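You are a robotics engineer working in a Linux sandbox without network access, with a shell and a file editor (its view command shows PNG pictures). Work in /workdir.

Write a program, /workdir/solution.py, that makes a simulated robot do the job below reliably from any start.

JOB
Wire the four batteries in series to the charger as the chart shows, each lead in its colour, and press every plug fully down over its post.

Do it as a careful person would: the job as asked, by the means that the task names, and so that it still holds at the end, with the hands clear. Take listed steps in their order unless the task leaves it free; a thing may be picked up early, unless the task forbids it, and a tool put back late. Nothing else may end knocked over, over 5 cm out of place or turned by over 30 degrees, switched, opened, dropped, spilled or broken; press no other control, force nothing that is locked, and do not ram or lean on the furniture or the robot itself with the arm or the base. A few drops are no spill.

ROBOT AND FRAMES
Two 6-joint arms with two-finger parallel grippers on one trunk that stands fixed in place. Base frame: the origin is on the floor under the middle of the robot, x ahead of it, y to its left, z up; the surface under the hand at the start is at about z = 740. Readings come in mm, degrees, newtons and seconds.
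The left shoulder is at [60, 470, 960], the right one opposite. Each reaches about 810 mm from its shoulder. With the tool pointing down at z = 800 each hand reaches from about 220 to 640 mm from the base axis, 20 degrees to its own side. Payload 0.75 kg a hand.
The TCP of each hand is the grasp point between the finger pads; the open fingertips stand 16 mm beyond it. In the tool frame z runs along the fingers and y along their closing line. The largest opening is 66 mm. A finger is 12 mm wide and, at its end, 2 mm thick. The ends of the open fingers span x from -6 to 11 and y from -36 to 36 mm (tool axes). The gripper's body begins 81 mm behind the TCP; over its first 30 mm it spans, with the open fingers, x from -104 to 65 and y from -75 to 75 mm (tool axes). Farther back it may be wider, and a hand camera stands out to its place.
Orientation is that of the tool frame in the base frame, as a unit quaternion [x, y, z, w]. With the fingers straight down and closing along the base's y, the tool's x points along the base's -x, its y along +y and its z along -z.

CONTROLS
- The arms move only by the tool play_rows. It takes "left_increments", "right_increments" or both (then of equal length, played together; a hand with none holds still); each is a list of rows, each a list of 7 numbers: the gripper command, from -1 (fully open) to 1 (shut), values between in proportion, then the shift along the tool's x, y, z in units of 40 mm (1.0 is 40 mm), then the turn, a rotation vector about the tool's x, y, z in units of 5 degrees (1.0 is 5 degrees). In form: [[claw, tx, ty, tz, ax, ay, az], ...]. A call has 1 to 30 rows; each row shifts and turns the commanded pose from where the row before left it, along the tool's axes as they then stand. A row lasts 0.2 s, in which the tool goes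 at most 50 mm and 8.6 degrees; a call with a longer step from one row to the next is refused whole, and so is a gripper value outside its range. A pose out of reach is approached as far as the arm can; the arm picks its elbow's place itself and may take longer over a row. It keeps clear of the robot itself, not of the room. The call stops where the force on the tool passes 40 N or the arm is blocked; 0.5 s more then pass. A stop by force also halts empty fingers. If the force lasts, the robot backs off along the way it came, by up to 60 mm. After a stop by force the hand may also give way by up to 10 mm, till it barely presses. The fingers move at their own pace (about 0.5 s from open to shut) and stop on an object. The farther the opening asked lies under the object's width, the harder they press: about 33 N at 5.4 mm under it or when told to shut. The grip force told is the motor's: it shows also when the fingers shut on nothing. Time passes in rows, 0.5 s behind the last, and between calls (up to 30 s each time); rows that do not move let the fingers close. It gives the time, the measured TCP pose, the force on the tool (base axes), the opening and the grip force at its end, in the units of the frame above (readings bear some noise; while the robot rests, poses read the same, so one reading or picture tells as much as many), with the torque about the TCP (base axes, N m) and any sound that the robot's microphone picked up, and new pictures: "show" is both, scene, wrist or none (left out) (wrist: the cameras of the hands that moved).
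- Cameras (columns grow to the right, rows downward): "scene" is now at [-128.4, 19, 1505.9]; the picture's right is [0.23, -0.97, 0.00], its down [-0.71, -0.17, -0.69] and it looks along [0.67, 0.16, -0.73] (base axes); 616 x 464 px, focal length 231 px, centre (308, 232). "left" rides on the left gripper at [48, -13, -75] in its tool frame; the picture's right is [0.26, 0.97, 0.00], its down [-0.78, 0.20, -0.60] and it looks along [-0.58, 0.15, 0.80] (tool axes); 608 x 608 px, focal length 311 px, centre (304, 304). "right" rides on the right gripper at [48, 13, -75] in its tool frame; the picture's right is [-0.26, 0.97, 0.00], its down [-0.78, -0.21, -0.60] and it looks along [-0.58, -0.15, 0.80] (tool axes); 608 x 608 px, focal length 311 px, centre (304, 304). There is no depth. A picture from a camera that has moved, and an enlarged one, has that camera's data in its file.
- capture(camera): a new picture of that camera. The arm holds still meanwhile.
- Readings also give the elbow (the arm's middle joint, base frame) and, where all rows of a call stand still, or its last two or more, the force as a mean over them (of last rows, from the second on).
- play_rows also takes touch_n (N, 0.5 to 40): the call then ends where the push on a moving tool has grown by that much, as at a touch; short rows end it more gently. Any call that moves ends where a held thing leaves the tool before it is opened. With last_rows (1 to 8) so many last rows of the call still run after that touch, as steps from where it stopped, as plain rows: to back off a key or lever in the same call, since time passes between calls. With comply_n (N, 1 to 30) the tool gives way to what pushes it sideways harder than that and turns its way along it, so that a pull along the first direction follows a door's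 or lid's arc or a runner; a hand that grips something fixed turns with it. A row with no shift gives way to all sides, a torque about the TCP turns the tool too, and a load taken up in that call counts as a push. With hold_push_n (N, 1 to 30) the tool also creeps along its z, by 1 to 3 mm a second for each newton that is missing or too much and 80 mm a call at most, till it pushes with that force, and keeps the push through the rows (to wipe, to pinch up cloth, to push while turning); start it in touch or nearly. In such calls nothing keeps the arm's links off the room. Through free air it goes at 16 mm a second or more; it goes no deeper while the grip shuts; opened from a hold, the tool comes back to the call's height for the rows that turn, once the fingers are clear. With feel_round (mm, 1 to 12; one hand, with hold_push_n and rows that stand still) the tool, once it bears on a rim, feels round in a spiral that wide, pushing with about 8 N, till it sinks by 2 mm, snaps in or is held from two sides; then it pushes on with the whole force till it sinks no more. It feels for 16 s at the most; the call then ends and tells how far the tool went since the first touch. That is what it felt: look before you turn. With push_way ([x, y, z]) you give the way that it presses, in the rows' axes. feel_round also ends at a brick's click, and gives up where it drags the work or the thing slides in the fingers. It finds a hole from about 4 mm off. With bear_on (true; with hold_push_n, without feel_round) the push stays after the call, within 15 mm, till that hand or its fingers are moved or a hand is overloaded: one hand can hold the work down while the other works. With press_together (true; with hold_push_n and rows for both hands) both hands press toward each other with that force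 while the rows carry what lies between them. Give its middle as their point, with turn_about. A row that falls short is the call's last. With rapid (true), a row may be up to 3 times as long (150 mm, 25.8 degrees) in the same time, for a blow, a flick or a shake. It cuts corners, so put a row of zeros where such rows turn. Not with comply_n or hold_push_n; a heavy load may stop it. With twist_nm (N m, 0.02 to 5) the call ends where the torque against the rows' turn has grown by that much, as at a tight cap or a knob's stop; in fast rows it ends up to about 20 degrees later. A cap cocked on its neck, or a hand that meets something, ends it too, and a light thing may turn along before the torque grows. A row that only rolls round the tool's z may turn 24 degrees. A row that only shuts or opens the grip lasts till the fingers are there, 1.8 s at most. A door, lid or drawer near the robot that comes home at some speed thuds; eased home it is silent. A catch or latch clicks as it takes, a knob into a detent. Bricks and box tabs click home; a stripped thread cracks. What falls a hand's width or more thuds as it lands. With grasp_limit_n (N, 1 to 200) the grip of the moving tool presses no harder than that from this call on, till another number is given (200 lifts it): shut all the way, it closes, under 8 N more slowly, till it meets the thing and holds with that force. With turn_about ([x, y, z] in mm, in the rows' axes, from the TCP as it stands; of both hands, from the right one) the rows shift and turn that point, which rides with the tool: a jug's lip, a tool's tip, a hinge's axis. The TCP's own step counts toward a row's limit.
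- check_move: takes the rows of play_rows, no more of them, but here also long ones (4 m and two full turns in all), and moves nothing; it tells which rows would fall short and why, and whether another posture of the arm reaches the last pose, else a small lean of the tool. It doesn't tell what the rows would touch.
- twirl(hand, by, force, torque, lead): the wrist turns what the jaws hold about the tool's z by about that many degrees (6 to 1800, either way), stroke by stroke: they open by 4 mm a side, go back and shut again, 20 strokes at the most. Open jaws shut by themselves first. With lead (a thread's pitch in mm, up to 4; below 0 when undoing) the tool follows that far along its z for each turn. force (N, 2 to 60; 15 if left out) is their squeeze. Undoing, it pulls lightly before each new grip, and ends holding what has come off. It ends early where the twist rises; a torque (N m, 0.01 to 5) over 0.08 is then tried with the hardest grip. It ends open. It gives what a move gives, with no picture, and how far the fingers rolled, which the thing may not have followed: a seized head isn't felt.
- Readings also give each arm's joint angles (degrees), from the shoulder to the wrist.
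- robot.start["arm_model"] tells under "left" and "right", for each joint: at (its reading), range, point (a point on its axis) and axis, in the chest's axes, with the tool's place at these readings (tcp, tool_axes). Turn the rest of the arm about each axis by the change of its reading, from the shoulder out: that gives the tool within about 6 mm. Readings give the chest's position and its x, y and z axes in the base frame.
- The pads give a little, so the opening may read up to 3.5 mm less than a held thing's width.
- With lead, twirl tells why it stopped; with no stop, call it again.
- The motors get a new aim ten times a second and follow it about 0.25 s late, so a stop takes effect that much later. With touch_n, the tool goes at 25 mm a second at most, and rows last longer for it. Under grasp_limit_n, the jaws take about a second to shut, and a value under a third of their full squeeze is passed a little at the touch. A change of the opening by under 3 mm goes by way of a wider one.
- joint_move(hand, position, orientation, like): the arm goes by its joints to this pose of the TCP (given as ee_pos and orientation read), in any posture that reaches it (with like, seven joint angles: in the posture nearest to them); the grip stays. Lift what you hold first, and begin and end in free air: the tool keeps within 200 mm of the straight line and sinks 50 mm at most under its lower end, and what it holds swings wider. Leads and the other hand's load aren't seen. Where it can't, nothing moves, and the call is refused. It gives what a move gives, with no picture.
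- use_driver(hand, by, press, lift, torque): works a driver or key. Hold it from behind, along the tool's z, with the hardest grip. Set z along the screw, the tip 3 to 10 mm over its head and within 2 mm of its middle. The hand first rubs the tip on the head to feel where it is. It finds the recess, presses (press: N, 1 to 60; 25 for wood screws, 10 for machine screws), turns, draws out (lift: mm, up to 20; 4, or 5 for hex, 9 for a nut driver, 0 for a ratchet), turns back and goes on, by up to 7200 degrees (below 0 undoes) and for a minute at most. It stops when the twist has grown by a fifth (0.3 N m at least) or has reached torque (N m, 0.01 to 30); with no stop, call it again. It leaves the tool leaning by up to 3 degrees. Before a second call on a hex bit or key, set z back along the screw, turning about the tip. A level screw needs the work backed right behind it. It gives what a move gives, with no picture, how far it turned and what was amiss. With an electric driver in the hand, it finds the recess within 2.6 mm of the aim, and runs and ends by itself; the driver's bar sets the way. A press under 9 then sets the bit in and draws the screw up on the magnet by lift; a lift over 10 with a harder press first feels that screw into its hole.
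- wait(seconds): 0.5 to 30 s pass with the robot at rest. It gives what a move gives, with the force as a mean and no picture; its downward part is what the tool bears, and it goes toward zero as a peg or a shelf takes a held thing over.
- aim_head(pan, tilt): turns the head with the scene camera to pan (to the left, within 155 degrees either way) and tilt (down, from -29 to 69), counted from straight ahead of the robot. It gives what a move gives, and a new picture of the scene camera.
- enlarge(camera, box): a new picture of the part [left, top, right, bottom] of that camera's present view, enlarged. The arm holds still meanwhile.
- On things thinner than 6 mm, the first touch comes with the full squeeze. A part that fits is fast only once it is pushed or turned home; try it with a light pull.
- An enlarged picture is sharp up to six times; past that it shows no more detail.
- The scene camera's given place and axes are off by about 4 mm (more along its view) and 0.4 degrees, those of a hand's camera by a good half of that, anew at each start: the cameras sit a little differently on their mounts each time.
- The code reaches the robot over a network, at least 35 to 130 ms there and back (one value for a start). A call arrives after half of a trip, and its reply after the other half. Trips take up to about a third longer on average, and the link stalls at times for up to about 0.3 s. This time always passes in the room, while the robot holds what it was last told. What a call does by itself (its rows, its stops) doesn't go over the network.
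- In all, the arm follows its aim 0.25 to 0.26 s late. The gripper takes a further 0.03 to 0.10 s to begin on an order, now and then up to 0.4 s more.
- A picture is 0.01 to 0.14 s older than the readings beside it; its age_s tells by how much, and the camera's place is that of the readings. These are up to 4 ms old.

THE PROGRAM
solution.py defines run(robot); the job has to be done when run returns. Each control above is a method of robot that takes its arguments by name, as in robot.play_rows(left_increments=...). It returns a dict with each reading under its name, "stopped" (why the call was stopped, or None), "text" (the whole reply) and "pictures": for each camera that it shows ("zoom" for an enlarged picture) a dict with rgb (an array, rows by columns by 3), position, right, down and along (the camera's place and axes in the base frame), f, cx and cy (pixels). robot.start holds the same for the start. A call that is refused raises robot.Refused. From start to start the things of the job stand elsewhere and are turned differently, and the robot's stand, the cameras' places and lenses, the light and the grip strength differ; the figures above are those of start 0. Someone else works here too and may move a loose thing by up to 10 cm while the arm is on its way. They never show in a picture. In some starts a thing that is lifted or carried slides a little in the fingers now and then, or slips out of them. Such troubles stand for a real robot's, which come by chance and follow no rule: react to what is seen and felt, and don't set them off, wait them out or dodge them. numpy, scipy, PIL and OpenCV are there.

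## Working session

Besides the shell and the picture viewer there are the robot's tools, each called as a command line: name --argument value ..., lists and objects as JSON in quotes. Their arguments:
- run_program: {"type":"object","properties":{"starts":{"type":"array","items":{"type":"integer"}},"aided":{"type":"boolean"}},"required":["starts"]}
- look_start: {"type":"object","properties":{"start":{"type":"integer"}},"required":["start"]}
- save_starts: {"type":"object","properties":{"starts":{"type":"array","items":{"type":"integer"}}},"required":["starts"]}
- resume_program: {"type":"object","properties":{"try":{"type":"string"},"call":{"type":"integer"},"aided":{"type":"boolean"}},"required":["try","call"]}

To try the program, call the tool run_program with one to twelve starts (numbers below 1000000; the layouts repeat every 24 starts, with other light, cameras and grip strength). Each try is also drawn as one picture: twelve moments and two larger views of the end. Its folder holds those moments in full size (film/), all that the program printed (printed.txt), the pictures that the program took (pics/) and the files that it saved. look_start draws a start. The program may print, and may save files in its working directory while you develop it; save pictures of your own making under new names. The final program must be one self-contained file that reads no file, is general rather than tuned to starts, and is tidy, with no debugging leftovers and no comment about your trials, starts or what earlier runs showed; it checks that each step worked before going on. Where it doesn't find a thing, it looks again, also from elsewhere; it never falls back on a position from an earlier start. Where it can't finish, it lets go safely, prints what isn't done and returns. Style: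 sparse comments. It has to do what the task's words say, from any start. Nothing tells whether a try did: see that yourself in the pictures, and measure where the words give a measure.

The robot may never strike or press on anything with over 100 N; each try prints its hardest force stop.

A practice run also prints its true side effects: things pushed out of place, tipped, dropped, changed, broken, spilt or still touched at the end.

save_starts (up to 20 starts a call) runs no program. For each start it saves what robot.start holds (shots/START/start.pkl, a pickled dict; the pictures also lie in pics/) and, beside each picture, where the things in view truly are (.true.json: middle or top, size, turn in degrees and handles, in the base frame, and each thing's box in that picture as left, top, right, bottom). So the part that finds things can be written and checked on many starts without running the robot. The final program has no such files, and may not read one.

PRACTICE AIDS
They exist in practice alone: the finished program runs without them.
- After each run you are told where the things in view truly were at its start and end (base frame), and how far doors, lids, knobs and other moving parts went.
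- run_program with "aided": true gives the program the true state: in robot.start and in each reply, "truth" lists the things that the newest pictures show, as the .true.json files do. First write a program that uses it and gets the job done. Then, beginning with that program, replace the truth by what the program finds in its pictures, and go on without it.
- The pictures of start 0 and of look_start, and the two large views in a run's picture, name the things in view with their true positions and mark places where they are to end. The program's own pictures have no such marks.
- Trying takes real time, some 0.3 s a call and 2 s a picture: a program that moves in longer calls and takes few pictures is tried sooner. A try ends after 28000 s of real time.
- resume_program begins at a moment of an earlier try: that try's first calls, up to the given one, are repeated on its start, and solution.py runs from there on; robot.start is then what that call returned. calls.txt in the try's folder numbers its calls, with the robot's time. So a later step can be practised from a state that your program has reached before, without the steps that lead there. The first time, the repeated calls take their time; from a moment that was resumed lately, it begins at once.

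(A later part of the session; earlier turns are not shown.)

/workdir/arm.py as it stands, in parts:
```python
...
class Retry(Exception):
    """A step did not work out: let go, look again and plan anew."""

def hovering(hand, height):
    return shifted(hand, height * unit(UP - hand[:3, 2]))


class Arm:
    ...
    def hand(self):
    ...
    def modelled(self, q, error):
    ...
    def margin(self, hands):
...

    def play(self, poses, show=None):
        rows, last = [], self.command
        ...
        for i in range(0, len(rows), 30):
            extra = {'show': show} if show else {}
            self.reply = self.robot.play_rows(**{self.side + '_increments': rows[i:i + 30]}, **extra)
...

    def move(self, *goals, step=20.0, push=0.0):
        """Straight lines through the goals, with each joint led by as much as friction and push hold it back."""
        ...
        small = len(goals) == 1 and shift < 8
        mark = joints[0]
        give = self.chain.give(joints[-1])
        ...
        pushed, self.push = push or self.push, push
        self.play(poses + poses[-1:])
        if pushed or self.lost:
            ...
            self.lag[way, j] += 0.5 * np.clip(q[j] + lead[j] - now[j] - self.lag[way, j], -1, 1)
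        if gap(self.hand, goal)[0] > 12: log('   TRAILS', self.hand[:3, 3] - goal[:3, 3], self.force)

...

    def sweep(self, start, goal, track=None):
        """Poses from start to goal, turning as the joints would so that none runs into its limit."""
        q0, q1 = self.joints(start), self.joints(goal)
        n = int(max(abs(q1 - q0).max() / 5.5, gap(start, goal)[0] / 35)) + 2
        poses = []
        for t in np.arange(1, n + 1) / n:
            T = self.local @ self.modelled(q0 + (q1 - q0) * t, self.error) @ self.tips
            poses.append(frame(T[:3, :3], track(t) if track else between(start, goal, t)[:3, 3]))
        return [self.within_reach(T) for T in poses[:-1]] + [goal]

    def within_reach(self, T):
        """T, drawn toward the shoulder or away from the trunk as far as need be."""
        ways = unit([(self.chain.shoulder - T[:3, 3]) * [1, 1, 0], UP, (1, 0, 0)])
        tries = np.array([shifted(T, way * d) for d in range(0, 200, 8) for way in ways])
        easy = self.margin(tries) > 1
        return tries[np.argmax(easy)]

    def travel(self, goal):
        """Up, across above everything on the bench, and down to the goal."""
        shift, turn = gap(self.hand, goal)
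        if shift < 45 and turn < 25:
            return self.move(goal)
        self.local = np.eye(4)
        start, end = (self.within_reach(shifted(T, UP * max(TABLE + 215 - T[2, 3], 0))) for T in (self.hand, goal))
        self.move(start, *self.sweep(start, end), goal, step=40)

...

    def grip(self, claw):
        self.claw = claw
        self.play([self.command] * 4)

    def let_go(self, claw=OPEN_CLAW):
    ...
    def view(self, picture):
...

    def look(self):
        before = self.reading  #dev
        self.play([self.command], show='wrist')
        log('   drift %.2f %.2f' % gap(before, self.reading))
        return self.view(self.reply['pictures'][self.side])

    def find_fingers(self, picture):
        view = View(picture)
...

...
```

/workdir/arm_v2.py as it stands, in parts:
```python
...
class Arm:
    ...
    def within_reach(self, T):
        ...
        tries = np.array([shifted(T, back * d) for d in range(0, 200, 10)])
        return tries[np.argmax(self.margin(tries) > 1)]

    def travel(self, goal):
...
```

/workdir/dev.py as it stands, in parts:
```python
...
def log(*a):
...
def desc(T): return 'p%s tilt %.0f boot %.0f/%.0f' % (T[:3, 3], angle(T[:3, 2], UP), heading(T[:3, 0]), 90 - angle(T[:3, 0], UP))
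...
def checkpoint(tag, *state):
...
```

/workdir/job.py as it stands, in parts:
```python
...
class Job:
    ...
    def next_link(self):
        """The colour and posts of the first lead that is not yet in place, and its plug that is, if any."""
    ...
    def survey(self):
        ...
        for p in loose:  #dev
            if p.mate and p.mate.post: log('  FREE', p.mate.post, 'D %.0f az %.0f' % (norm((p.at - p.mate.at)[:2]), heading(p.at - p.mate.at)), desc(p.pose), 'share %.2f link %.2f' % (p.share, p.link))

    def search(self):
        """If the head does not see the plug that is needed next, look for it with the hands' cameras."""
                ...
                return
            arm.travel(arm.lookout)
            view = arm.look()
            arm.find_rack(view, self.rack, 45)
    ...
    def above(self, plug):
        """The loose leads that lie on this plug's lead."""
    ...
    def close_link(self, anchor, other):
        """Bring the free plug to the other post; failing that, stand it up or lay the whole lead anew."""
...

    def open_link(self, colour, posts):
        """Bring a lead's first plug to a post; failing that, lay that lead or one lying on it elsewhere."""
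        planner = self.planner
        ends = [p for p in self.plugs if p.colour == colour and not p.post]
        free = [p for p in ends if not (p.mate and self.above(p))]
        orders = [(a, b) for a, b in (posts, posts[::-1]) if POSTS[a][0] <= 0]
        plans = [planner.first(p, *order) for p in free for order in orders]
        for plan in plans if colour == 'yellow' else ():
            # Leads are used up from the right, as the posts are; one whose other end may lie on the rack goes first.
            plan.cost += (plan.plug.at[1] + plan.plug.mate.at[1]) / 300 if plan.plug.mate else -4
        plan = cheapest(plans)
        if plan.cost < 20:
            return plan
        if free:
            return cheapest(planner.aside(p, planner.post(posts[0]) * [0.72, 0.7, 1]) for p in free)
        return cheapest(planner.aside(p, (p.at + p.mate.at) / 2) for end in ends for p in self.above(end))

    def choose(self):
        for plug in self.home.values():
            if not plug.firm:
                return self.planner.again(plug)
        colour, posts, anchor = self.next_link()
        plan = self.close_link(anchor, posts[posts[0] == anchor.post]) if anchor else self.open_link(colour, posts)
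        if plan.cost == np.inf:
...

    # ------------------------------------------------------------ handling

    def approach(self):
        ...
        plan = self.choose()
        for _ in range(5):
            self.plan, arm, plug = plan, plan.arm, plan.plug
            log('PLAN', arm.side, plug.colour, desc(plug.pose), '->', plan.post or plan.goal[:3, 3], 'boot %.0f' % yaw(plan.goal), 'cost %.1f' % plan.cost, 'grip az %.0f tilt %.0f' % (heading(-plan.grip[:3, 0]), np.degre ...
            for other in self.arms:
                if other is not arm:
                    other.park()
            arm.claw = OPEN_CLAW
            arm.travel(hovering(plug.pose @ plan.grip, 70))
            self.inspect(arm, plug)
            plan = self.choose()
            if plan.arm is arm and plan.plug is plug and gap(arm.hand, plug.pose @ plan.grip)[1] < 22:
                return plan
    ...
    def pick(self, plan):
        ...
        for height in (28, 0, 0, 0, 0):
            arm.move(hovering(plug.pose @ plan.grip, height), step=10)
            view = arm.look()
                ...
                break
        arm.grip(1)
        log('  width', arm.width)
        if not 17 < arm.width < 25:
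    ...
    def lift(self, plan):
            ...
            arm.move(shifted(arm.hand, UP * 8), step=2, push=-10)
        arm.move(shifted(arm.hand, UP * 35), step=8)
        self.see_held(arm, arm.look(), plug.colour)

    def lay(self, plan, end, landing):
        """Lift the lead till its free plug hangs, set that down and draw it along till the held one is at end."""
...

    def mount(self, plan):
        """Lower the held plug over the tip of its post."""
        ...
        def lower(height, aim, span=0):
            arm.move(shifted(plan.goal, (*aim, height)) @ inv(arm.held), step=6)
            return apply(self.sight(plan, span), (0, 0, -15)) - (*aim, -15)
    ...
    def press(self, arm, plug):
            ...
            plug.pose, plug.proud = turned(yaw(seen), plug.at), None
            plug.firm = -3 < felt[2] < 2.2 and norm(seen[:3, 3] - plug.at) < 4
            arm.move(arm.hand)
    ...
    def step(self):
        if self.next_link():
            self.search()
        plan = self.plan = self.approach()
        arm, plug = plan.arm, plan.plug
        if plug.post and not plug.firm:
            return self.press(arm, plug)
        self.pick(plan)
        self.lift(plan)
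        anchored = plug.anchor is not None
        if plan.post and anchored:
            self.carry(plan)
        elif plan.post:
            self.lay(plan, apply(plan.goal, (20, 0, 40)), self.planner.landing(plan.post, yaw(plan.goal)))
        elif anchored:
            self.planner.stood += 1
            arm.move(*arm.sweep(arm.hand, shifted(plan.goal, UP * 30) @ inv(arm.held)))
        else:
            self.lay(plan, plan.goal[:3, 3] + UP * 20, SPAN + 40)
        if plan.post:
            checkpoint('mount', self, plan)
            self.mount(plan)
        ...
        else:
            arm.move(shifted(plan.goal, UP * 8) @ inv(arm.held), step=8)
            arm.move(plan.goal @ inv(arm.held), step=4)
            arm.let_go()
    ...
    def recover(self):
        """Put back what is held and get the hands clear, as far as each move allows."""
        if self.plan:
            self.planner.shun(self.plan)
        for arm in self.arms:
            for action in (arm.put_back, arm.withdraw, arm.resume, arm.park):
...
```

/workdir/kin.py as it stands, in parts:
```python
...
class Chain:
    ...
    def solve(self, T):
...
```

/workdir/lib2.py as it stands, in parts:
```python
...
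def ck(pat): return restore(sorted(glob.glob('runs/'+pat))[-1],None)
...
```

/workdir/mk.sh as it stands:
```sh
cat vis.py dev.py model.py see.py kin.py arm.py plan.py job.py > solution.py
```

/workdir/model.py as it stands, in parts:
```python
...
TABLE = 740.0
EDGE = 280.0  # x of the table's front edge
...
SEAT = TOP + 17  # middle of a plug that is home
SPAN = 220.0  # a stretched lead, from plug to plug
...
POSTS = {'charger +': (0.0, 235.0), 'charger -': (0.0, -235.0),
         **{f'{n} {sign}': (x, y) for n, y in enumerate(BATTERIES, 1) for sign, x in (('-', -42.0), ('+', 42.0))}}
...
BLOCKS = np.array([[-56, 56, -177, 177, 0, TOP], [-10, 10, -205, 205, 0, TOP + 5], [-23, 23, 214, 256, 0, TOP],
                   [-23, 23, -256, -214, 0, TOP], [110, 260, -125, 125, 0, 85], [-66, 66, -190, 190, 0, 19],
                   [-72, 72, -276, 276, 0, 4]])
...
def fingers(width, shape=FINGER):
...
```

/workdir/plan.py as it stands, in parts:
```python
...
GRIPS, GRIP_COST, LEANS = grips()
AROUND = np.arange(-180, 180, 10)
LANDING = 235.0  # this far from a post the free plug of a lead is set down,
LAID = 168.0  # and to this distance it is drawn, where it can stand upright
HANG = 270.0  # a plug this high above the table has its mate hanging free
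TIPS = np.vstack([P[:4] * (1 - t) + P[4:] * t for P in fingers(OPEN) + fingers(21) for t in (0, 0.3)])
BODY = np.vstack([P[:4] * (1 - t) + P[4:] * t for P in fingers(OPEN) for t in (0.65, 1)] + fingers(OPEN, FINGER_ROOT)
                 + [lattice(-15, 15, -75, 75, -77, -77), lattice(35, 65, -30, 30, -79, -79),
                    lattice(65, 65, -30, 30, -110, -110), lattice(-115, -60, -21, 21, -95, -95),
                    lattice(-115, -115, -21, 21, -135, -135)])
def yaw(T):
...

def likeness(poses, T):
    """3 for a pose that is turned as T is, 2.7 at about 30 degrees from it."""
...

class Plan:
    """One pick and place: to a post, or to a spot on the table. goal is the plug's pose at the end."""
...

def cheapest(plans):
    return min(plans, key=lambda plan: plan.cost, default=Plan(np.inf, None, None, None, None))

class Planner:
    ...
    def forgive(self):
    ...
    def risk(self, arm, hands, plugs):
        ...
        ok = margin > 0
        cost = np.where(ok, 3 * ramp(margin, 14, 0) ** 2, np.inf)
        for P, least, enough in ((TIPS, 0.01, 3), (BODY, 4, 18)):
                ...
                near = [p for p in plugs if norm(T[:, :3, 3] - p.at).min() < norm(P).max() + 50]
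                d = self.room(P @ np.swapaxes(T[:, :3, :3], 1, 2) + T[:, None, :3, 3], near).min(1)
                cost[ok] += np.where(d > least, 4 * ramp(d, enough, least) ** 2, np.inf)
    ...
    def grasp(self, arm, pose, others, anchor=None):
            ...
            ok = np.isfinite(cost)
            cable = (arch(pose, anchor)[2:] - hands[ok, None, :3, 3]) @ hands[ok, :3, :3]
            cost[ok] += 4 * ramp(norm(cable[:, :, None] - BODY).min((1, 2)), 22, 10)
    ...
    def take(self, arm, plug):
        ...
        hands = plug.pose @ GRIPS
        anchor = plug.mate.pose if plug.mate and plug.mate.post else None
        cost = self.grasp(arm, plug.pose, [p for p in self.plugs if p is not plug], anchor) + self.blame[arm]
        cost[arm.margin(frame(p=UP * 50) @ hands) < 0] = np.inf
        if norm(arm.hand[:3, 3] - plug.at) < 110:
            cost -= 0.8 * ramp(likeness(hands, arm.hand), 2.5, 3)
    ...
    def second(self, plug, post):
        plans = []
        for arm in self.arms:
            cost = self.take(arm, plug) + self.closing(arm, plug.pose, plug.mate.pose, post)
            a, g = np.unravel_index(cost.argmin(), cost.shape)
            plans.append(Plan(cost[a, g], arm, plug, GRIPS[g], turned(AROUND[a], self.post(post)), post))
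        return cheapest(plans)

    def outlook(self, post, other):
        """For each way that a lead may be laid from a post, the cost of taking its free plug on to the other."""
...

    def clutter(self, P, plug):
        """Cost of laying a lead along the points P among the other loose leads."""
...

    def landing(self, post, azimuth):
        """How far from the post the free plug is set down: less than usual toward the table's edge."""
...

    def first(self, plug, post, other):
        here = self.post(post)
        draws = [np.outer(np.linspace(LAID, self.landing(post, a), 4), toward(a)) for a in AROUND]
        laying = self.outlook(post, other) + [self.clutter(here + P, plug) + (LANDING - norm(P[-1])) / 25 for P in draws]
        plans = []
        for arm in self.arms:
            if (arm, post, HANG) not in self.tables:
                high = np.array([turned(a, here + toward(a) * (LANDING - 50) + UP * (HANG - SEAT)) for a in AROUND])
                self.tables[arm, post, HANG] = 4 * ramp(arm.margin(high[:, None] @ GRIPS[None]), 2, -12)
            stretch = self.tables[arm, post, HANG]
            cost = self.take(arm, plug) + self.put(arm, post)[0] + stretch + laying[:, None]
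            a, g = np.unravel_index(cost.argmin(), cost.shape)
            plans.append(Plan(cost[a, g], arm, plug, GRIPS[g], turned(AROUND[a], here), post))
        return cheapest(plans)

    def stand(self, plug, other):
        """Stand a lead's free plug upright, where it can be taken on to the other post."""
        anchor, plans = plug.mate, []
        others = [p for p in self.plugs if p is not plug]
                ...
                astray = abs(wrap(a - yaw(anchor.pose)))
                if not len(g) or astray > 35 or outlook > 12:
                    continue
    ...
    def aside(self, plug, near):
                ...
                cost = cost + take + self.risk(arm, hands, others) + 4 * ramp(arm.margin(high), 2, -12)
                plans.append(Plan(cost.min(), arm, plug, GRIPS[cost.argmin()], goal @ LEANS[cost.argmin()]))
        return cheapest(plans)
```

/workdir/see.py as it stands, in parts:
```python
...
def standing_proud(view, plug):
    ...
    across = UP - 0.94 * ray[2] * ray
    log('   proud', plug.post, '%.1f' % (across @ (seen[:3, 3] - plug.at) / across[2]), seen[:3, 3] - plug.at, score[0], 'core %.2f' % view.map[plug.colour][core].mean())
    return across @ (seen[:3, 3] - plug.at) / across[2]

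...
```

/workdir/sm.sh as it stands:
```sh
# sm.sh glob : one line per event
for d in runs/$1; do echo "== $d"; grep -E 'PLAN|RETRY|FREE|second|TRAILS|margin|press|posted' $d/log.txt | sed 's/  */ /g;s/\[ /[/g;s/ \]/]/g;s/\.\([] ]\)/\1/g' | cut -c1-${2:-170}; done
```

```bash
cd /workdir && cat > ed.py <<'EOF'
def sub(f, a, b, n=1):
    s = open(f).read()
    assert s.count(a) >= 1, (f, a)
    assert n != 1 or s.count(a) == 1, (f, a, s.count(a))
    open(f, 'w').write(s.replace(a, b))
def cut(f, a, b, new):
    s = open(f).read()
    i = s.index(a); j = s.index(b, i) if b else len(s)
    open(f, 'w').write(s[:i] + new + s[j:])
EOF
python3 - <<'EOF'
from ed import *
# ---- arm
sub('arm.py', '''def hovering(hand, height):
    return shifted(hand, height * unit(UP - hand[:3, 2]))
''', '''def hovering(hands, height):
    """Hand poses drawn back, half upward and half along the fingers."""
    moved = hands.copy()
    moved[..., :3, 3] += height * unit(UP - hands[..., :3, 2])
    return moved


def straight(start, goals, step):
    path = [start]
    for goal in goals:
        shift, turn = gap(path[-1], goal)
        n = int(max(shift / step, turn / 6.5)) + 1
        path += [between(path[-1], goal, (i + 1) / n) for i in range(n)]
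    return np.array(path)
''')
sub('arm.py', "def play(self, poses, show=None):", "def play(self, poses, look=False):")
sub('arm.py', "extra = {'show': show} if show else {}", "extra = {'show': 'wrist'} if look and i + 30 >= len(rows) else {}")
cut('arm.py', '    def move(self', '        mark = joints[0]', '''    def can_follow(self, path):
        margins = self.margin(path)
        if margins.min() < 0: log('   margin', margins.min(), self.joints(path)[margins.argmin()].round(), '%d/%d' % (margins.argmin(), len(path)))
        return margins.min() > min(margins[0], 0) - 2.5 and abs(np.diff(self.joints(path), axis=0)).max() < 90

    def move(self, *goals, step=20.0, push=0.0, look=False):
        """Straight lines through the goals, with each joint led by as much as friction and push hold it back."""
        path = straight(self.hand, goals, step)
        if not self.can_follow(path):
            raise Retry(f'the {self.side} arm cannot go that way')
        joints = self.joints(path)
        small = len(goals) == 1 and gap(path[0], path[-1])[0] < 8
''')
sub('arm.py', "self.play(poses + poses[-1:])", "self.play(poses + poses[-1:], look)")
sub('arm.py', "if gap(self.hand, goal)[0] > 12: log('   TRAILS', self.hand[:3, 3] - goal[:3, 3], self.force)", "if gap(self.hand, path[-1])[0] > 12: log('   TRAILS', self.hand[:3, 3] - path[-1][:3, 3], self.force)")
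cut('arm.py', '    def sweep(self', '    def within_reach', '''    def sweep(self, start, goal, track=None):
        """Poses along a track from start to goal, with the wrist turning evenly so that it meets no limit."""
        def posed(q):
            return self.local @ self.modelled(q, self.error) @ self.tips

        q0, q1 = self.joints(start), self.joints(goal)
        n = int(max(abs(q1 - q0).max() / 6, gap(start, goal)[0] / 35)) + 2
        free, stiff = [0, 1, 2, 4], np.diag([0.05, 0.05, 0.3, 0.6])
        poses = []
        for t in np.arange(1, n) / n:
            target = track(t) if track else between(start, goal, t)[:3, 3]
            even = q0 + (q1 - q0) * t
            q = even.copy()
            for _ in range(3):
                here = posed(q)[:3, 3]
                J = np.column_stack([posed(q + d)[:3, 3] - here for d in np.eye(6)[free]])
                q[free] += np.linalg.solve(J.T @ J + stiff, J.T @ (target - here) - stiff @ (q - even)[free])
                q[[2, 4]] = np.clip(q[[2, 4]], np.minimum(even[[2, 4]], (28, 22)), np.maximum(even[[2, 4]], (150, 117)))
            poses.append(self.within_reach(posed(q)))
        return poses + [goal]

''')
sub('arm.py', '''        ways = unit([(self.chain''', '''        if self.margin(T) > 1:
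            return T
        ways = unit([(self.chain''')
sub('arm.py', '''        easy = self.margin(tries) > 1
        return tries[np.argmax(easy)]
''', '''        return tries[np.argmax(self.margin(tries) > 1)]
''')
sub('arm.py', '''    def travel(self, goal):''', '''    def travel(self, goal, look=False):''')
sub('arm.py', "            return self.move(goal)\n", "            return self.move(goal, look=look)\n")
sub('arm.py', "self.move(start, *self.sweep(start, end), goal, step=40)", "self.move(start, *self.sweep(start, end), goal, goal, step=40, look=look)")
sub('arm.py', '''    def grip(self, claw):
        self.claw = claw
        self.play([self.command] * 4)
''', '''    def grip(self, claw, look=False):
        self.claw = claw
        self.play([self.command] * 4, look)
''')
cut('arm.py', '    def look(self):', '    def find_fingers', '''    def look(self):
        """The hand camera's view, from the last move if that took a picture."""
        if self.side not in (self.reply.get('pictures') or ()):
            self.play([self.command], look=True)
        return self.view(self.reply['pictures'][self.side])

''')

# ---- plan
sub('plan.py', '''LANDING = 235.0  # this far from a post the free plug of a lead is set down,
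LAID = 168.0  # and to this distance it is drawn, where it can stand upright
HANG = 270.0  # a plug this high above the table has its mate hanging free
''', '''LANDING = 197.0  # this far from a post the free plug of a lead is set down,
LAID = 172.0  # and to about this distance it is drawn
SKEWS = (-45, 45)  # its top is turned so far from the cable's way, so that it comes to lie on a known side
HANG = 270.0  # a plug this high above the table has its mate hanging free,
OVERHANG = 50.0  # this far out along the boot
''')
cut('plan.py', 'class Plan:', 'def cheapest', '''def lying(spot, toward_anchor, top):
    """A plug on its side, with its boot turned up by the cable."""
    z, pull = toward(top), toward(toward_anchor) + UP
    x = unit(pull - z * (pull @ z))
    return frame(np.column_stack([x, np.cross(z, x), z]), (*spot[:2], TABLE + 11))


class Plan:
    """One pick and place, to a post or to the table. goal is the plug's pose at the end, landing its mate's place."""

    def __init__(self, cost, arm=None, plug=None, grip=None, goal=None, post=None, landing=None):
        self.cost, self.arm, self.plug, self.grip = cost, arm, plug, grip
        self.goal, self.post, self.landing = goal, post, landing

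    def route(self, start, held):
        """The hand's way from having lifted the plug to holding it above its goal."""
        if self.landing is not None:
            return self.laying(start, held)
        if self.post:
            return self.circling(start, shifted(self.goal, UP * 70) @ inv(held))
        return self.arm.sweep(start, shifted(self.goal, UP * 30) @ inv(held))

    def laying(self, start, held):
        """Lift the lead till its free plug hangs, set that down and draw it along."""
        arm, plug = self.arm, self.plug
        tail = plug.mate.at if plug.mate else np.array([EDGE + 10, plug.at[1], TABLE])
        back = unit((plug.at - tail) * [1, 1, 0])
        radius = min(norm(plug.at - tail), 205)
        rise = [tail + radius * (back * np.cos(a) + UP * np.sin(a)) for a in np.radians((25, 42, 60, 77))]
        rise = [p for p in rise if p[2] > start[2, 3]] + [np.append((tail + 45 * back)[:2], TABLE + HANG)]
        lift = [arm.within_reach(frame(start[:3, :3], p)) for p in rise]
        boot = toward(yaw(self.goal))
        over = (self.landing - OVERHANG * boot)[:2]
        end = self.goal[:3, 3] + (20 * boot + 40 * UP if self.post else 20 * UP)
        way = [*np.linspace((*over, TABLE + HANG), (*over, TABLE + 205), 6), *np.linspace((*over, TABLE + 205), end, 10)]
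        down = [arm.within_reach(frame(self.goal[:3, :3], p) @ inv(held)) for p in way]
        return lift + arm.sweep(lift[-1], down[0]) + down[:1] * 4 + down

    def circling(self, start, end):
        """Take a lead's second plug up and round the first."""
        arm, anchor = self.arm, self.plug.anchor
        out, to = start[:3, 3] - anchor, end[:3, 3] - anchor
        way = unit(out * [1, 1, 0])
        lift = [frame(start[:3, :3], anchor + way * min(s, out @ way) + UP * h) for s, h in ((160, -10), (125, 80))]
        lift = [arm.within_reach(T) for T in lift if T[2, 3] > start[2, 3]] or [start]
        out = lift[-1][:3, 3] - anchor

        def track(t):
            flat = toward(heading(out) + t * wrap(heading(to) - heading(out)))
            return anchor + flat * ((1 - t) * norm(out[:2]) + t * norm(to[:2])) + UP * ((1 - t) * out[2] + t * to[2])

        return lift + arm.sweep(lift[-1], end, track)


''')
sub('plan.py', "default=Plan(np.inf, None, None, None, None))", "default=Plan(np.inf))")
sub('plan.py', "3 * ramp(margin, 14, 0) ** 2, np.inf)", "3 * ramp(margin, 14, 0) ** 2 + 3 * ramp(margin, 3, 0), np.inf)")
sub('plan.py', "d = self.room(P @ np.swapaxes(T[:, :3, :3], 1, 2) + T[:, None, :3, 3], near).min(1)", "d = self.room(placed(T, P), near).min(1)")
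sub('plan.py', '''def likeness(''', '''def placed(poses, P):
    return P @ np.swapaxes(poses[:, :3, :3], 1, 2) + poses[:, None, :3, 3]


def likeness(''')
sub('plan.py', "cable = (arch(pose, anchor)[2:] - hands", "cable = (arch(pose, anchor)[2::3] - hands")
sub('plan.py', '''        anchor = plug.mate.pose if plug.mate and plug.mate.post else None
''', '''        anchor = None if plug.anchor is None else plug.mate.pose
''')
sub('plan.py', '''        cost[arm.margin(frame(p=UP * 50) @ hands) < 0] = np.inf
        if norm(arm.hand''', '''        cost[np.minimum(arm.margin(frame(p=UP * 35) @ hands), arm.margin(hovering(hands, 45))) < 0] = np.inf
        if norm(arm.hand''')
sub('plan.py', '''            cost[arm.margin(frame(p=UP * 50) @ hands) < 0] = np.inf
''', '''            cost[arm.margin(frame(p=UP * 70) @ hands) < 0] = np.inf
            cost += 6 * ramp(GRIPS[:, 2, 0], -0.2, 0.2) + np.where(GRIPS[:, 2, 0] > 0.2, np.inf, 0)  # fingers hide the post
''')
cut('plan.py', '    def outlook(self', '    def clutter', '''    def outlook(self, post, other, skew=0):
        """For each way that a first plug's boot may point, the cost of taking the free plug on to the other post.

        The free plug stands straight out from the boot, or with a skew lies to one side of it.
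        """
        if (post, other, skew) not in self.tables:
            costs = np.full(len(AROUND), np.inf)
            arms = [arm for arm in self.arms if self.put(arm, other)[0].min() < 12]
            for i, boot in enumerate(AROUND):
                anchor, a = turned(boot, self.post(post)), boot - skew
                spot = np.append((self.post(post) + LAID * toward(a))[:2], TABLE + 15)
                if not arms or self.room(spot + UP * 70, (), BLOCKS[:5]) < 55 or spot[0] > self.rack[0, 3]:
                    continue
                poses = [lying(spot, a + 180, a + skew * k) for k in (0.7, 1.5)] if skew else [turned(a + 180, spot)]
                costs[i] = np.mean([min(16, *(np.min(self.grasp(arm, pose, [Plug(None, anchor)], anchor)
                                                     + self.closing(arm, pose, anchor, other)) for arm in arms))
                                    for pose in poses])
            beside = np.minimum(costs, 14)
            self.tables[post, other, skew] = (2 * costs + np.roll(beside, 1) + np.roll(beside, -1)) / 4
        return self.tables[post, other, skew]

''')
cut('plan.py', '    def landing(self', '    def stand(self', '''    def first(self, plug, post, other):
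        """Bring a lead's first plug to a post, and lay the second where it can be taken next."""
        here, plans = self.post(post), []
        takes = [self.take(arm, plug) for arm in self.arms]
        for skew in SKEWS:
            draws = [here + np.outer((LAID, LANDING), toward(boot - skew)) for boot in AROUND]
            laying = self.outlook(post, other, skew) + [self.clutter(P, plug) for P in draws]
            for arm, take in zip(self.arms, takes):
                if (arm, post, skew) not in self.tables:
                    high = np.array([turned(boot, P[1] - OVERHANG * toward(boot) + UP * (HANG - SEAT))
                                     for boot, P in zip(AROUND, draws)])
                    self.tables[arm, post, skew] = 4 * ramp(arm.margin(high[:, None] @ GRIPS[None]), 2, -12)
                cost = take + self.put(arm, post)[0] + self.tables[arm, post, skew] + laying[:, None]
                a, g = np.unravel_index(cost.argmin(), cost.shape)
                plans.append(Plan(cost[a, g], arm, plug, GRIPS[g], turned(AROUND[a], here), post, draws[a][1]))
        return cheapest(plans)

''')
sub('plan.py', "if not len(g) or astray > 35 or outlook > 12:", "if not len(g) or astray > 45 or outlook > 12:")
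sub('plan.py', "                plans.append(Plan(cost.min(), arm, plug, GRIPS[cost.argmin()], goal @ LEANS[cost.argmin()]))\n        return cheapest(plans)\n",
'''                g = cost.argmin()
                plans.append(Plan(cost[g], arm, plug, GRIPS[g], goal @ LEANS[g], None, apply(goal, (SPAN + 40, 0, 0))))
        return cheapest(plans)

    def passable(self, plan):
        """Whether the arm can go the whole way without the hand touching the rack or its plugs."""
        start = shifted(plan.plug.pose @ plan.grip, UP * 35)
        path = straight(start, plan.route(start, inv(plan.grip)), 40)
        posted = [p for p in self.plugs if p.post and p is not plan.plug]
        log('   route room %.0f' % self.room(placed(path, BODY), posted).min(), 'n', len(path))
        return plan.arm.can_follow(path) and self.room(placed(path, BODY), posted).min() > 2

    def adapt(self, plan):
        """Turn the goal about its post a little, if the way that the plug has come to be held calls for it."""
        turns = np.array([0, -8, 8, -16, 16, -24, 24])
        goals = np.array([plan.goal @ turned(a) for a in turns])
        hands = goals @ inv(plan.arm.held)
        cost = self.risk(plan.arm, hands, [p for p in self.plugs if p.post and p is not plan.plug]) + abs(turns) / 10
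        plan.goal = goals[np.argmin(cost + 10 * ramp(plan.arm.margin(frame(p=UP * 60) @ hands), 1, -4))]
''')

# ---- job
sub('job.py', "            arm.travel(arm.lookout)\n", "            arm.travel(arm.lookout, look=True)\n")
cut('job.py', '    def open_link(self', '    def choose(self', '''    def open_link(self, colour, posts):
        """Bring a lead's first plug to a post; failing that, lay that lead or one lying on it elsewhere."""
        planner = self.planner
        ends = [p for p in self.plugs if p.colour == colour and not p.post]
        free = [p for p in ends if p.mate and not self.above(p)]
        orders = [(a, b) for a, b in (posts, posts[::-1]) if POSTS[a][0] <= 0]
        # A plug whose mate is not seen goes first, for that may lie on the batteries.
        for group in ([p for p in ends if not p.mate], free):
            plans = [planner.first(p, *order) for p in group for order in orders]
            for plan in plans:
                if colour == 'yellow' and plan.plug.mate:  # leads are used up from the right, as the posts are
                    plan.cost += (plan.plug.at[1] + plan.plug.mate.at[1]) / 300
            plan = cheapest(plans)
            if plan.cost > 24:
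                plan = cheapest(planner.aside(p, planner.post(posts[0]) * [0.72, 0.7, 1]) for p in group)
            if plan.cost < np.inf:
                return plan
        return cheapest(planner.aside(p, (p.at + p.mate.at) / 2) for end in ends if end.mate for p in self.above(end))

''')
cut('job.py', '        plan = self.close_link(anchor', '    # ------------------------------------------------------------ handling', '''        for _ in range(5):
            plan = self.close_link(anchor, posts[posts[0] == anchor.post]) if anchor else self.open_link(colour, posts)
            if plan.cost == np.inf:
                break
            if self.planner.passable(plan):
                return plan
            log('  IMPASSABLE', plan.arm.side, plan.post, '%.1f' % plan.cost)
            self.planner.shun(plan)
        raise Retry(f'no way to take a {colour} lead')

''')
sub('job.py', "'boot %.0f' % yaw(plan.goal), ", "'boot %.0f' % yaw(plan.goal), '' if plan.landing is None else 'lay %.0f' % heading(plan.landing - plan.goal[:3, 3]), ")
sub('job.py', "arm.travel(hovering(plug.pose @ plan.grip, 70))", "arm.travel(arm.within_reach(hovering(plug.pose @ plan.grip, 70)), look=True)")
sub('job.py', "arm.move(hovering(plug.pose @ plan.grip, height), step=10)", "arm.move(hovering(plug.pose @ plan.grip, height), step=10, look=True)")
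sub('job.py', "arm.move(shifted(arm.hand, UP * 35), step=8)", "arm.move(shifted(arm.hand, UP * 35), step=8, look=True)")
cut('job.py', '    def lay(self', '    def mount(self', '')
sub('job.py', "arm.move(shifted(plan.goal, (*aim, height)) @ inv(arm.held), step=6)", "arm.move(shifted(plan.goal, (*aim, height)) @ inv(arm.held), step=6, look=True)")
sub('job.py', "            arm.grip(1)\n            seen", "            arm.grip(1, look=True)\n            seen")
sub('job.py', "norm(seen[:3, 3] - plug.at) < 4", "norm(seen[:3, 3] - plug.at) < 7")
cut('job.py', '        anchored = plug.anchor is not None', '            checkpoint(', '''        if plan.post:
            self.planner.adapt(plan)
        arm.move(*plan.route(arm.hand, arm.held), step=22, look=bool(plan.post))
        if plan.post:
''')
sub('job.py', '''            arm.move(shifted(plan.goal, UP * 8) @ inv(arm.held), step=8)
''', '''            self.planner.stood += 1
            arm.move(shifted(plan.goal, UP * 8) @ inv(arm.held), step=8)
''')
sub('job.py', '''        if self.next_link():
            self.search()
''', '''        for arm in self.arms:
            arm.trail = []
        if self.next_link():
            self.search()
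''')
sub('job.py', '''        if self.plan:
            self.planner.shun(self.plan)
''', '''        plan = self.plan
        if plan:
            self.planner.shun(plan)
            if plan.post and plan.arm.trail and plan.post not in self.home:
                # The plug may have ended on the post; the next survey tells.
                self.home[plan.post] = Plug(plan.plug.colour, plan.goal, plan.post)
''')
sub('job.py', "desc(p.pose), 'share", "desc(p.pose), 'top rel %.0f' % wrap(heading(p.pose[:3, 2]) - heading(p.at - p.anchor)), 'share")
sub('see.py', "'core %.2f' % view.map[plug.colour][core].mean())\n    return seen", "'core %.2f' % (view.map[plug.colour][core].sum() / (core.sum() + 1)))\n    return seen")
EOF
cat > t19.py <<'EOF'
exec(open('lib2.py').read())
LOG=sys.stdout
for pat in sys.argv[1:]:
    job=ck(pat)[0]; job.planner.forgive()
    t=time.time()
    try: plan=job.choose()
    except Retry as e: print(pat,e); continue
    print(pat,'%.1fs'%(time.time()-t),plan.arm.side,plan.plug.at,plan.post,'cost %.1f boot %.0f'%(plan.cost,yaw(plan.goal)),'' if plan.landing is None else 'lay %.0f' % heading(plan.landing - plan.goal[:3, 3]),'grip az %.0f tilt %.0f' % (heading(-plan.grip[:3, 0]), np.degrees(np.arcsin(-plan.grip[2, 0]))),plan.arm.joints(plan.plug.pose@plan.grip).round(),plan.arm.joints(plan.goal@plan.grip).round())
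EOF
python3 t19.py $(ls runs/032*/ck_*plan.pkl | sed 's/runs.//') 027*/ck_0220* '027*/ck_0220*' '027*/ck_0321*' 2>&1 | cut -c1-220
```

```text
   6    route room 66 n 68
032_start50/ck_0006_plan.pkl 9.9s right [ 382.9 -253.9  755.5] charger - cost 3.6 boot 140 lay -175 grip az -20 tilt 30 [ 49.  49.  89. -35.  64. 144.] [  15.   62.   42.   25.   86. -110.]
  50    route room 32 n 32
032_start50/ck_0050_plan.pkl 3.9s right [ 490.1 -337.9  751. ] charger - cost 3.2 boot -150  grip az -160 tilt 50 [ 6. 68. 55. 23. 88. 44.] [  16.   39.   96.   82.   27. -110.]
032_start50/ck_0106_plan.pkl 3.8s right [ 557.3 -247.1  850. ] charger - cost 0.1 boot -163  grip az -170 tilt 30 [26. 39. 84. -2. 28. -5.] [26. 39. 84. -2. 28. -5.]
 123    route room 57 n 33
032_start50/ck_0123_plan.pkl 6.2s right [377.6  30.7 755.3] 3 - cost 5.1 boot -90 lay -135 grip az 180 tilt 30 [ 54.  60.  64.  26.  35. -62.] [ 36.  60.  46.  24.  60. -66.]
 166   second inf stand 7.4
 166    route room 21 n 20
032_start50/ck_0166_plan.pkl 3.2s right [ 365.1 -157.4  751. ] None cost 7.4 boot 20  grip az 180 tilt 55 [ 64.  49.  95. -57.  46. -60.] [  46.   72.   41.    9.  100. -156.]
 201    route room 57 n 45
032_start50/ck_0201_plan.pkl 5.0s right [515.6 -59.5 850. ] 3 - cost 5.6 boot -90 lay -135 grip az 180 tilt 30 [44. 51. 62. -6. 37.  4.] [ 36.  60.  46.  24.  60. -66.]
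 225    route room 24 n 51
032_start50/ck_0225_plan.pkl 5.2s right [ 430.3 -136.2  751. ] 3 - cost 18.1 boot -110 lay -155 grip az 170 tilt 55 [ 55.  77.  35. -32.  94. -30.] [  37.   47.   82.   92.   20. -111.]
 275   second 33.5 stand 6.6
 275    route room 12 n 23
032_start50/ck_0275_plan.pkl 3.3s right [ 390.  -193.6  751. ] None cost 6.6 boot 30  grip az 150 tilt 50 [ 59.  44. 110. -89.  34. -45.] [  39.   66.   55.   16.   89. -147.]
 292   second 29.5 stand 8.9
 292    route room 13 n 20
032_start50/ck_0292_plan.pkl 3.1s right [ 389.  -181.9  751. ] None cost 8.9 boot 30  grip az 130 tilt 55 [ 58.  43. 109. -82.  29. -52.] [  37.   59.   67.   24.   79. -136.]
 320   second inf stand 6.9
 320    route room 20 n 20
032_start50/ck_0320_plan.pkl 3.0s right [ 392.7 -176.8  751. ] None cost 6.9 boot 20  grip az 160 tilt 50 [ 62.  53.  90. -58.  54. -56.] [  43.   67.   52.   17.   90. -144.]
 364   second inf stand inf
 364    route room 49 n 37
032_start50/ck_0364_plan.pkl 6.5s right [515.6 -59.5 850. ] 3 - cost 5.9 boot -90 lay -135 grip az 180 tilt 30 [ 42.  52.  61.   3.  38. -14.] [ 36.  60.  46.  24.  60. -66.]
 388    route room 73 n 42
032_start50/ck_0388_plan.pkl 5.5s left [336.6 246.3 755.4] 3 - cost 13.7 boot -110 lay -155 grip az 90 tilt 40 [ -56.   34.  131.  107.   34. -160.] [-55.  68.  30.  25.  50. -50.]
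 439   second inf stand 12.5
 439    route room 54 n 15
032_start50/ck_0439_plan.pkl 2.6s left [344.3   0.  751. ] None cost 12.5 boot -10  grip az -110 tilt 65 [-68.  72.  40.  20.  77.  65.] [-46.  62.  64. -58.  52. 106.]
 466   second inf stand 13.5
 466    route room 28 n 15
032_start50/ck_0466_plan.pkl 2.3s left [358.2  -6.6 751. ] None cost 13.5 boot -10  grip az 40 tilt -45 [ -74.   66.   61.   49.   60. -123.] [-51.  71.  38. -28.  74. -76.]
 220    route room 62 n 34
027*/ck_0220* 4.8s left [387.  158.2 755.3] 2 - cost 7.1 boot -90 lay -135 grip az -10 tilt 40 [-30.  44. 106. -90.  30. 131.] [-31.  63.  43. -46.  63.  83.]
 220    route room 62 n 34
027*/ck_0220* 4.1s left [387.  158.2 755.3] 2 - cost 7.1 boot -90 lay -135 grip az -10 tilt 40 [-30.  44. 106. -90.  30. 131.] [-31.  63.  43. -46.  63.  83.]
 321    route room 66 n 46
027*/ck_0321* 5.8s left [329.8 255.6 755.3] 1 - cost 5.4 boot -180 lay -135 grip az 180 tilt 30 [ -50.   46.   94.   20.   63. -154.] [-43.  45.  73.  26.  42. -64.]
```

```bash
cd /workdir && sh mk.sh && python3 -c "import ast;ast.parse(open('solution.py').read())"
```

```text
(no output)
```

run_program --starts '[52]'

```text
start 52: the program ran to its end; ended at 892 s after 427 calls; force stops 0; side effects: none; picture: runs/033_start52/film.png
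truly, at the start (base frame, mm): red lead middle [343.0, 265.0, 746.0]; red plug middle [349.0, 370.0, 755.0], turned -96.0 degrees; red plug middle [327.0, 160.0, 755.0], turned 84.0 degrees; yellow lead middle [356.0, 164.0, 746.0]; yellow plug middle [398.0, 261.0, 755.0], turned -111.0 degrees; yellow plug middle [322.0, 64.0, 755.0], turned 69.0 degrees; yellow lead middle [425.0, 44.0, 746.0]; yellow plug middle [422.0, 149.0, 755.0], turned -91.0 degrees; yellow plug middle [419.0, -62.0, 755.0], turned 89.0 degrees; yellow lead middle [333.0, -148.0, 746.0]; yellow plug middle [327.0, -43.0, 755.0], turned -84.0 degrees; yellow plug middle [349.0, -253.0, 755.0], turned 96.0 degrees; black lead middle [395.0, -220.0, 746.0]; black plug middle [440.0, -125.0, 755.0], turned -118.0 degrees; black plug middle [341.0, -312.0, 755.0], turned 62.0 degrees
truly, at the end (base frame, mm): red lead middle [590.0, 222.0, 827.0]; red plug middle [557.0, 229.0, 850.0], turned 67.0 degrees; red plug middle [597.0, 137.0, 850.0], turned 85.0 degrees; yellow lead middle [507.0, 79.0, 839.0]; yellow plug middle [593.0, 39.0, 850.0], turned 163.0 degrees; yellow plug middle [509.0, 132.0, 850.0], turned -179.0 degrees; yellow lead middle [540.0, -26.0, 846.0]; yellow plug middle [513.0, 33.0, 850.0], turned -95.0 degrees; yellow plug middle [593.0, -57.0, 850.0], turned 174.0 degrees; yellow lead middle [525.0, -147.0, 855.0]; yellow plug middle [513.0, -62.0, 850.0], turned -91.0 degrees; yellow plug middle [593.0, -155.0, 850.0], turned -144.0 degrees; black plug middle [514.0, -157.0, 850.0], turned -81.0 degrees; black plug middle [553.0, -241.0, 850.0], turned 121.0 degrees
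Starting the step anew: the rack is not in sight
Starting the step anew: the rack is not in sight
Starting the step anew: the left arm cannot go that way
Starting the step anew: the rack is not in sight
Starting the step anew: the rack is not in sight
All plugs are down on their posts.
```

```bash
cd /workdir; cp solution.py ok_033.py; sed -i 's/PLAN|RETRY/PLAN|IMPASS|search|RETRY/; s/|posted//' sm.sh; sh sm.sh '033*' 200
```

```text
== runs/033_start52
 6 PLAN right black p[346.2 -316 755.2] tilt 1 boot 59/-0 -> charger - boot 120 lay 165 cost 4.7 grip az -0 tilt 30 [15 29 134 106 21 -146]
 31 RETRY the rack is not in sight
 39 FREE charger - D 165 az 154 p[414.5 -171.5 751] tilt 90 boot 35/55 top rel -28 share 0.72 link 0.89
 39 PLAN right black p[562.3 -245.1 850] tilt 0 boot 120/0 -> charger - boot 120 cost 0.8 grip az -30 tilt 30 [13 51 62 36 65 -92]
 48 RETRY the rack is not in sight
 55 FREE charger - D 165 az 154 p[414.4 -171.5 751] tilt 90 boot 35/54 top rel -28 share 0.74 link 0.88
 55 PLAN right black p[562.3 -245.1 850] tilt 0 boot 120/0 -> charger - boot 120 cost 1.9 grip az -10 tilt 55 [5 67 44 56 90 -116]
 65 press [-1 0.2 -0.2] F [-7.9 -0.9 27.3]
 72 FREE charger - D 165 az 154 p[414.5 -171.4 751] tilt 90 boot 37/53 top rel -27 share 0.69 link 0.89
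 72 PLAN right black p[414.5 -171.4 751] tilt 90 boot 37/53 -> 4 - boot -70 cost 6.0 grip az 140 tilt 60 [54 55 78 -32 61 -52]
 96 press [-1.5 0.5 -0.1] F [-1.6 0 28.2]
 102 PLAN right yellow p[332.1 -39.3 755.1] tilt 1 boot -82/0 -> 3 - boot -90 lay -135 cost 4.4 grip az 180 tilt 30 [48 49 89 50 32 -90]
 133 press [0.4 -1.3 -1.5] F [-2.7 0.1 19.4]
 139 FREE 3 - D 159 az -128 p[422.7 -183.6 751] tilt 90 boot -20/40 top rel 18 share 0.68 link 0.98
 139 PLAN right yellow p[422.7 -183.6 751] tilt 90 boot -20/40 -> 4 + boot -140 cost 5.7 grip az -130 tilt 50 [24 44 110 101 30 41]
 167 press [-0.4 -1.2 0.4] F [-14.1 -2.7 26.5]
 174 PLAN left yellow p[427.5 152.9 755.3] tilt 2 boot -87/-0 -> 2 - boot -90 lay -135 cost 6.4 grip az -0 tilt 35 [-31 47 96 -61 31 111]
 198 press [-0.5 1.3 -1.2] F [2.4 -1.1 19.5]
 204 FREE 2 - D 172 az -126 p[419 -102.5 751] tilt 90 boot -1/41 top rel 34 share 0.64 link 0.97
 204 PLAN right yellow p[419 -102.5 751] tilt 90 boot -1/41 -> 3 + boot 130 cost 4.9 grip az -130 tilt 50 [31 51 93 76 35 58]
 229 press [-1.7 0.8 -0.5] F [2.6 3.7 26.9]
 235 PLAN left yellow p[325.9 58.9 755.1] tilt 1 boot 67/-0 -> 1 - boot -180 lay -135 cost 5.5 grip az 180 tilt 30 [-48 49 89 -45 38 103]
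 263 press [-1.1 1 -0.7] F [-3.5 4.7 24.2]
 269 FREE 1 - D 160 az -147 p[384 46 751] tilt 90 boot 72/-2 top rel -51 share 0.66 link 0.97
 269 PLAN left yellow p[384 46 751] tilt 90 boot 72/-2 -> 2 + boot -160 cost 5.2 grip az 90 tilt 55 [-64 50 91 66 25 78]
 280 margin -4.085108351484347 [-41 53 66 73 2 -71] 7/8
 280 RETRY the left arm cannot go that way
 289 FREE 1 - D 165 az -145 p[384.4 36.4 751] tilt 90 boot 58/32 top rel -67 share 0.71 link 0.97
 289 PLAN left yellow p[384.4 36.4 751] tilt 90 boot 58/32 -> 2 + boot -180 cost 4.9 grip az 120 tilt 50 [-64 50 95 92 20 67]
 314 press [-0.3 1.5 -0] F [-8.7 6.3 26.1]
 320 PLAN left red p[353.8 373.3 755.2] tilt 1 boot -93/-1 -> charger + boot -130 lay -175 cost 5.4 grip az 10 tilt 25 [-4 30 127 -54 29 131]
 328 RETRY the rack is not in sight
 336 PLAN left red p[367.3 379.1 751] tilt 90 boot -61/-1 -> charger + boot -150 lay 165 cost 9.1 grip az 90 tilt 50 [-4 52 89 -18 74 -21]
 352 RETRY the rack is not in sight
 361 PLAN left red p[343.7 356.1 751] tilt 90 boot -48/89 -> charger + boot 60 lay 105 cost 10.4 grip az 180 tilt 50 [-5 48 99 -25 66 -25]
 386 press [-0.5 2.9 -0.4] F [-11.4 0.5 26.4]
 393 FREE charger + D 144 az 109 p[513.6 360.7 755.5] tilt 3 boot -51/1 top rel 97 share 0.78 link 0.67
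 393 PLAN left red p[513.6 360.7 755.5] tilt 3 boot -51/1 -> 1 + boot 90 cost 5.3 grip az -170 tilt 30 [-21 67 51 15 88 -163]
 421 press [-1.5 1.7 0.2] F [9.9 -5.7 20.1]
```

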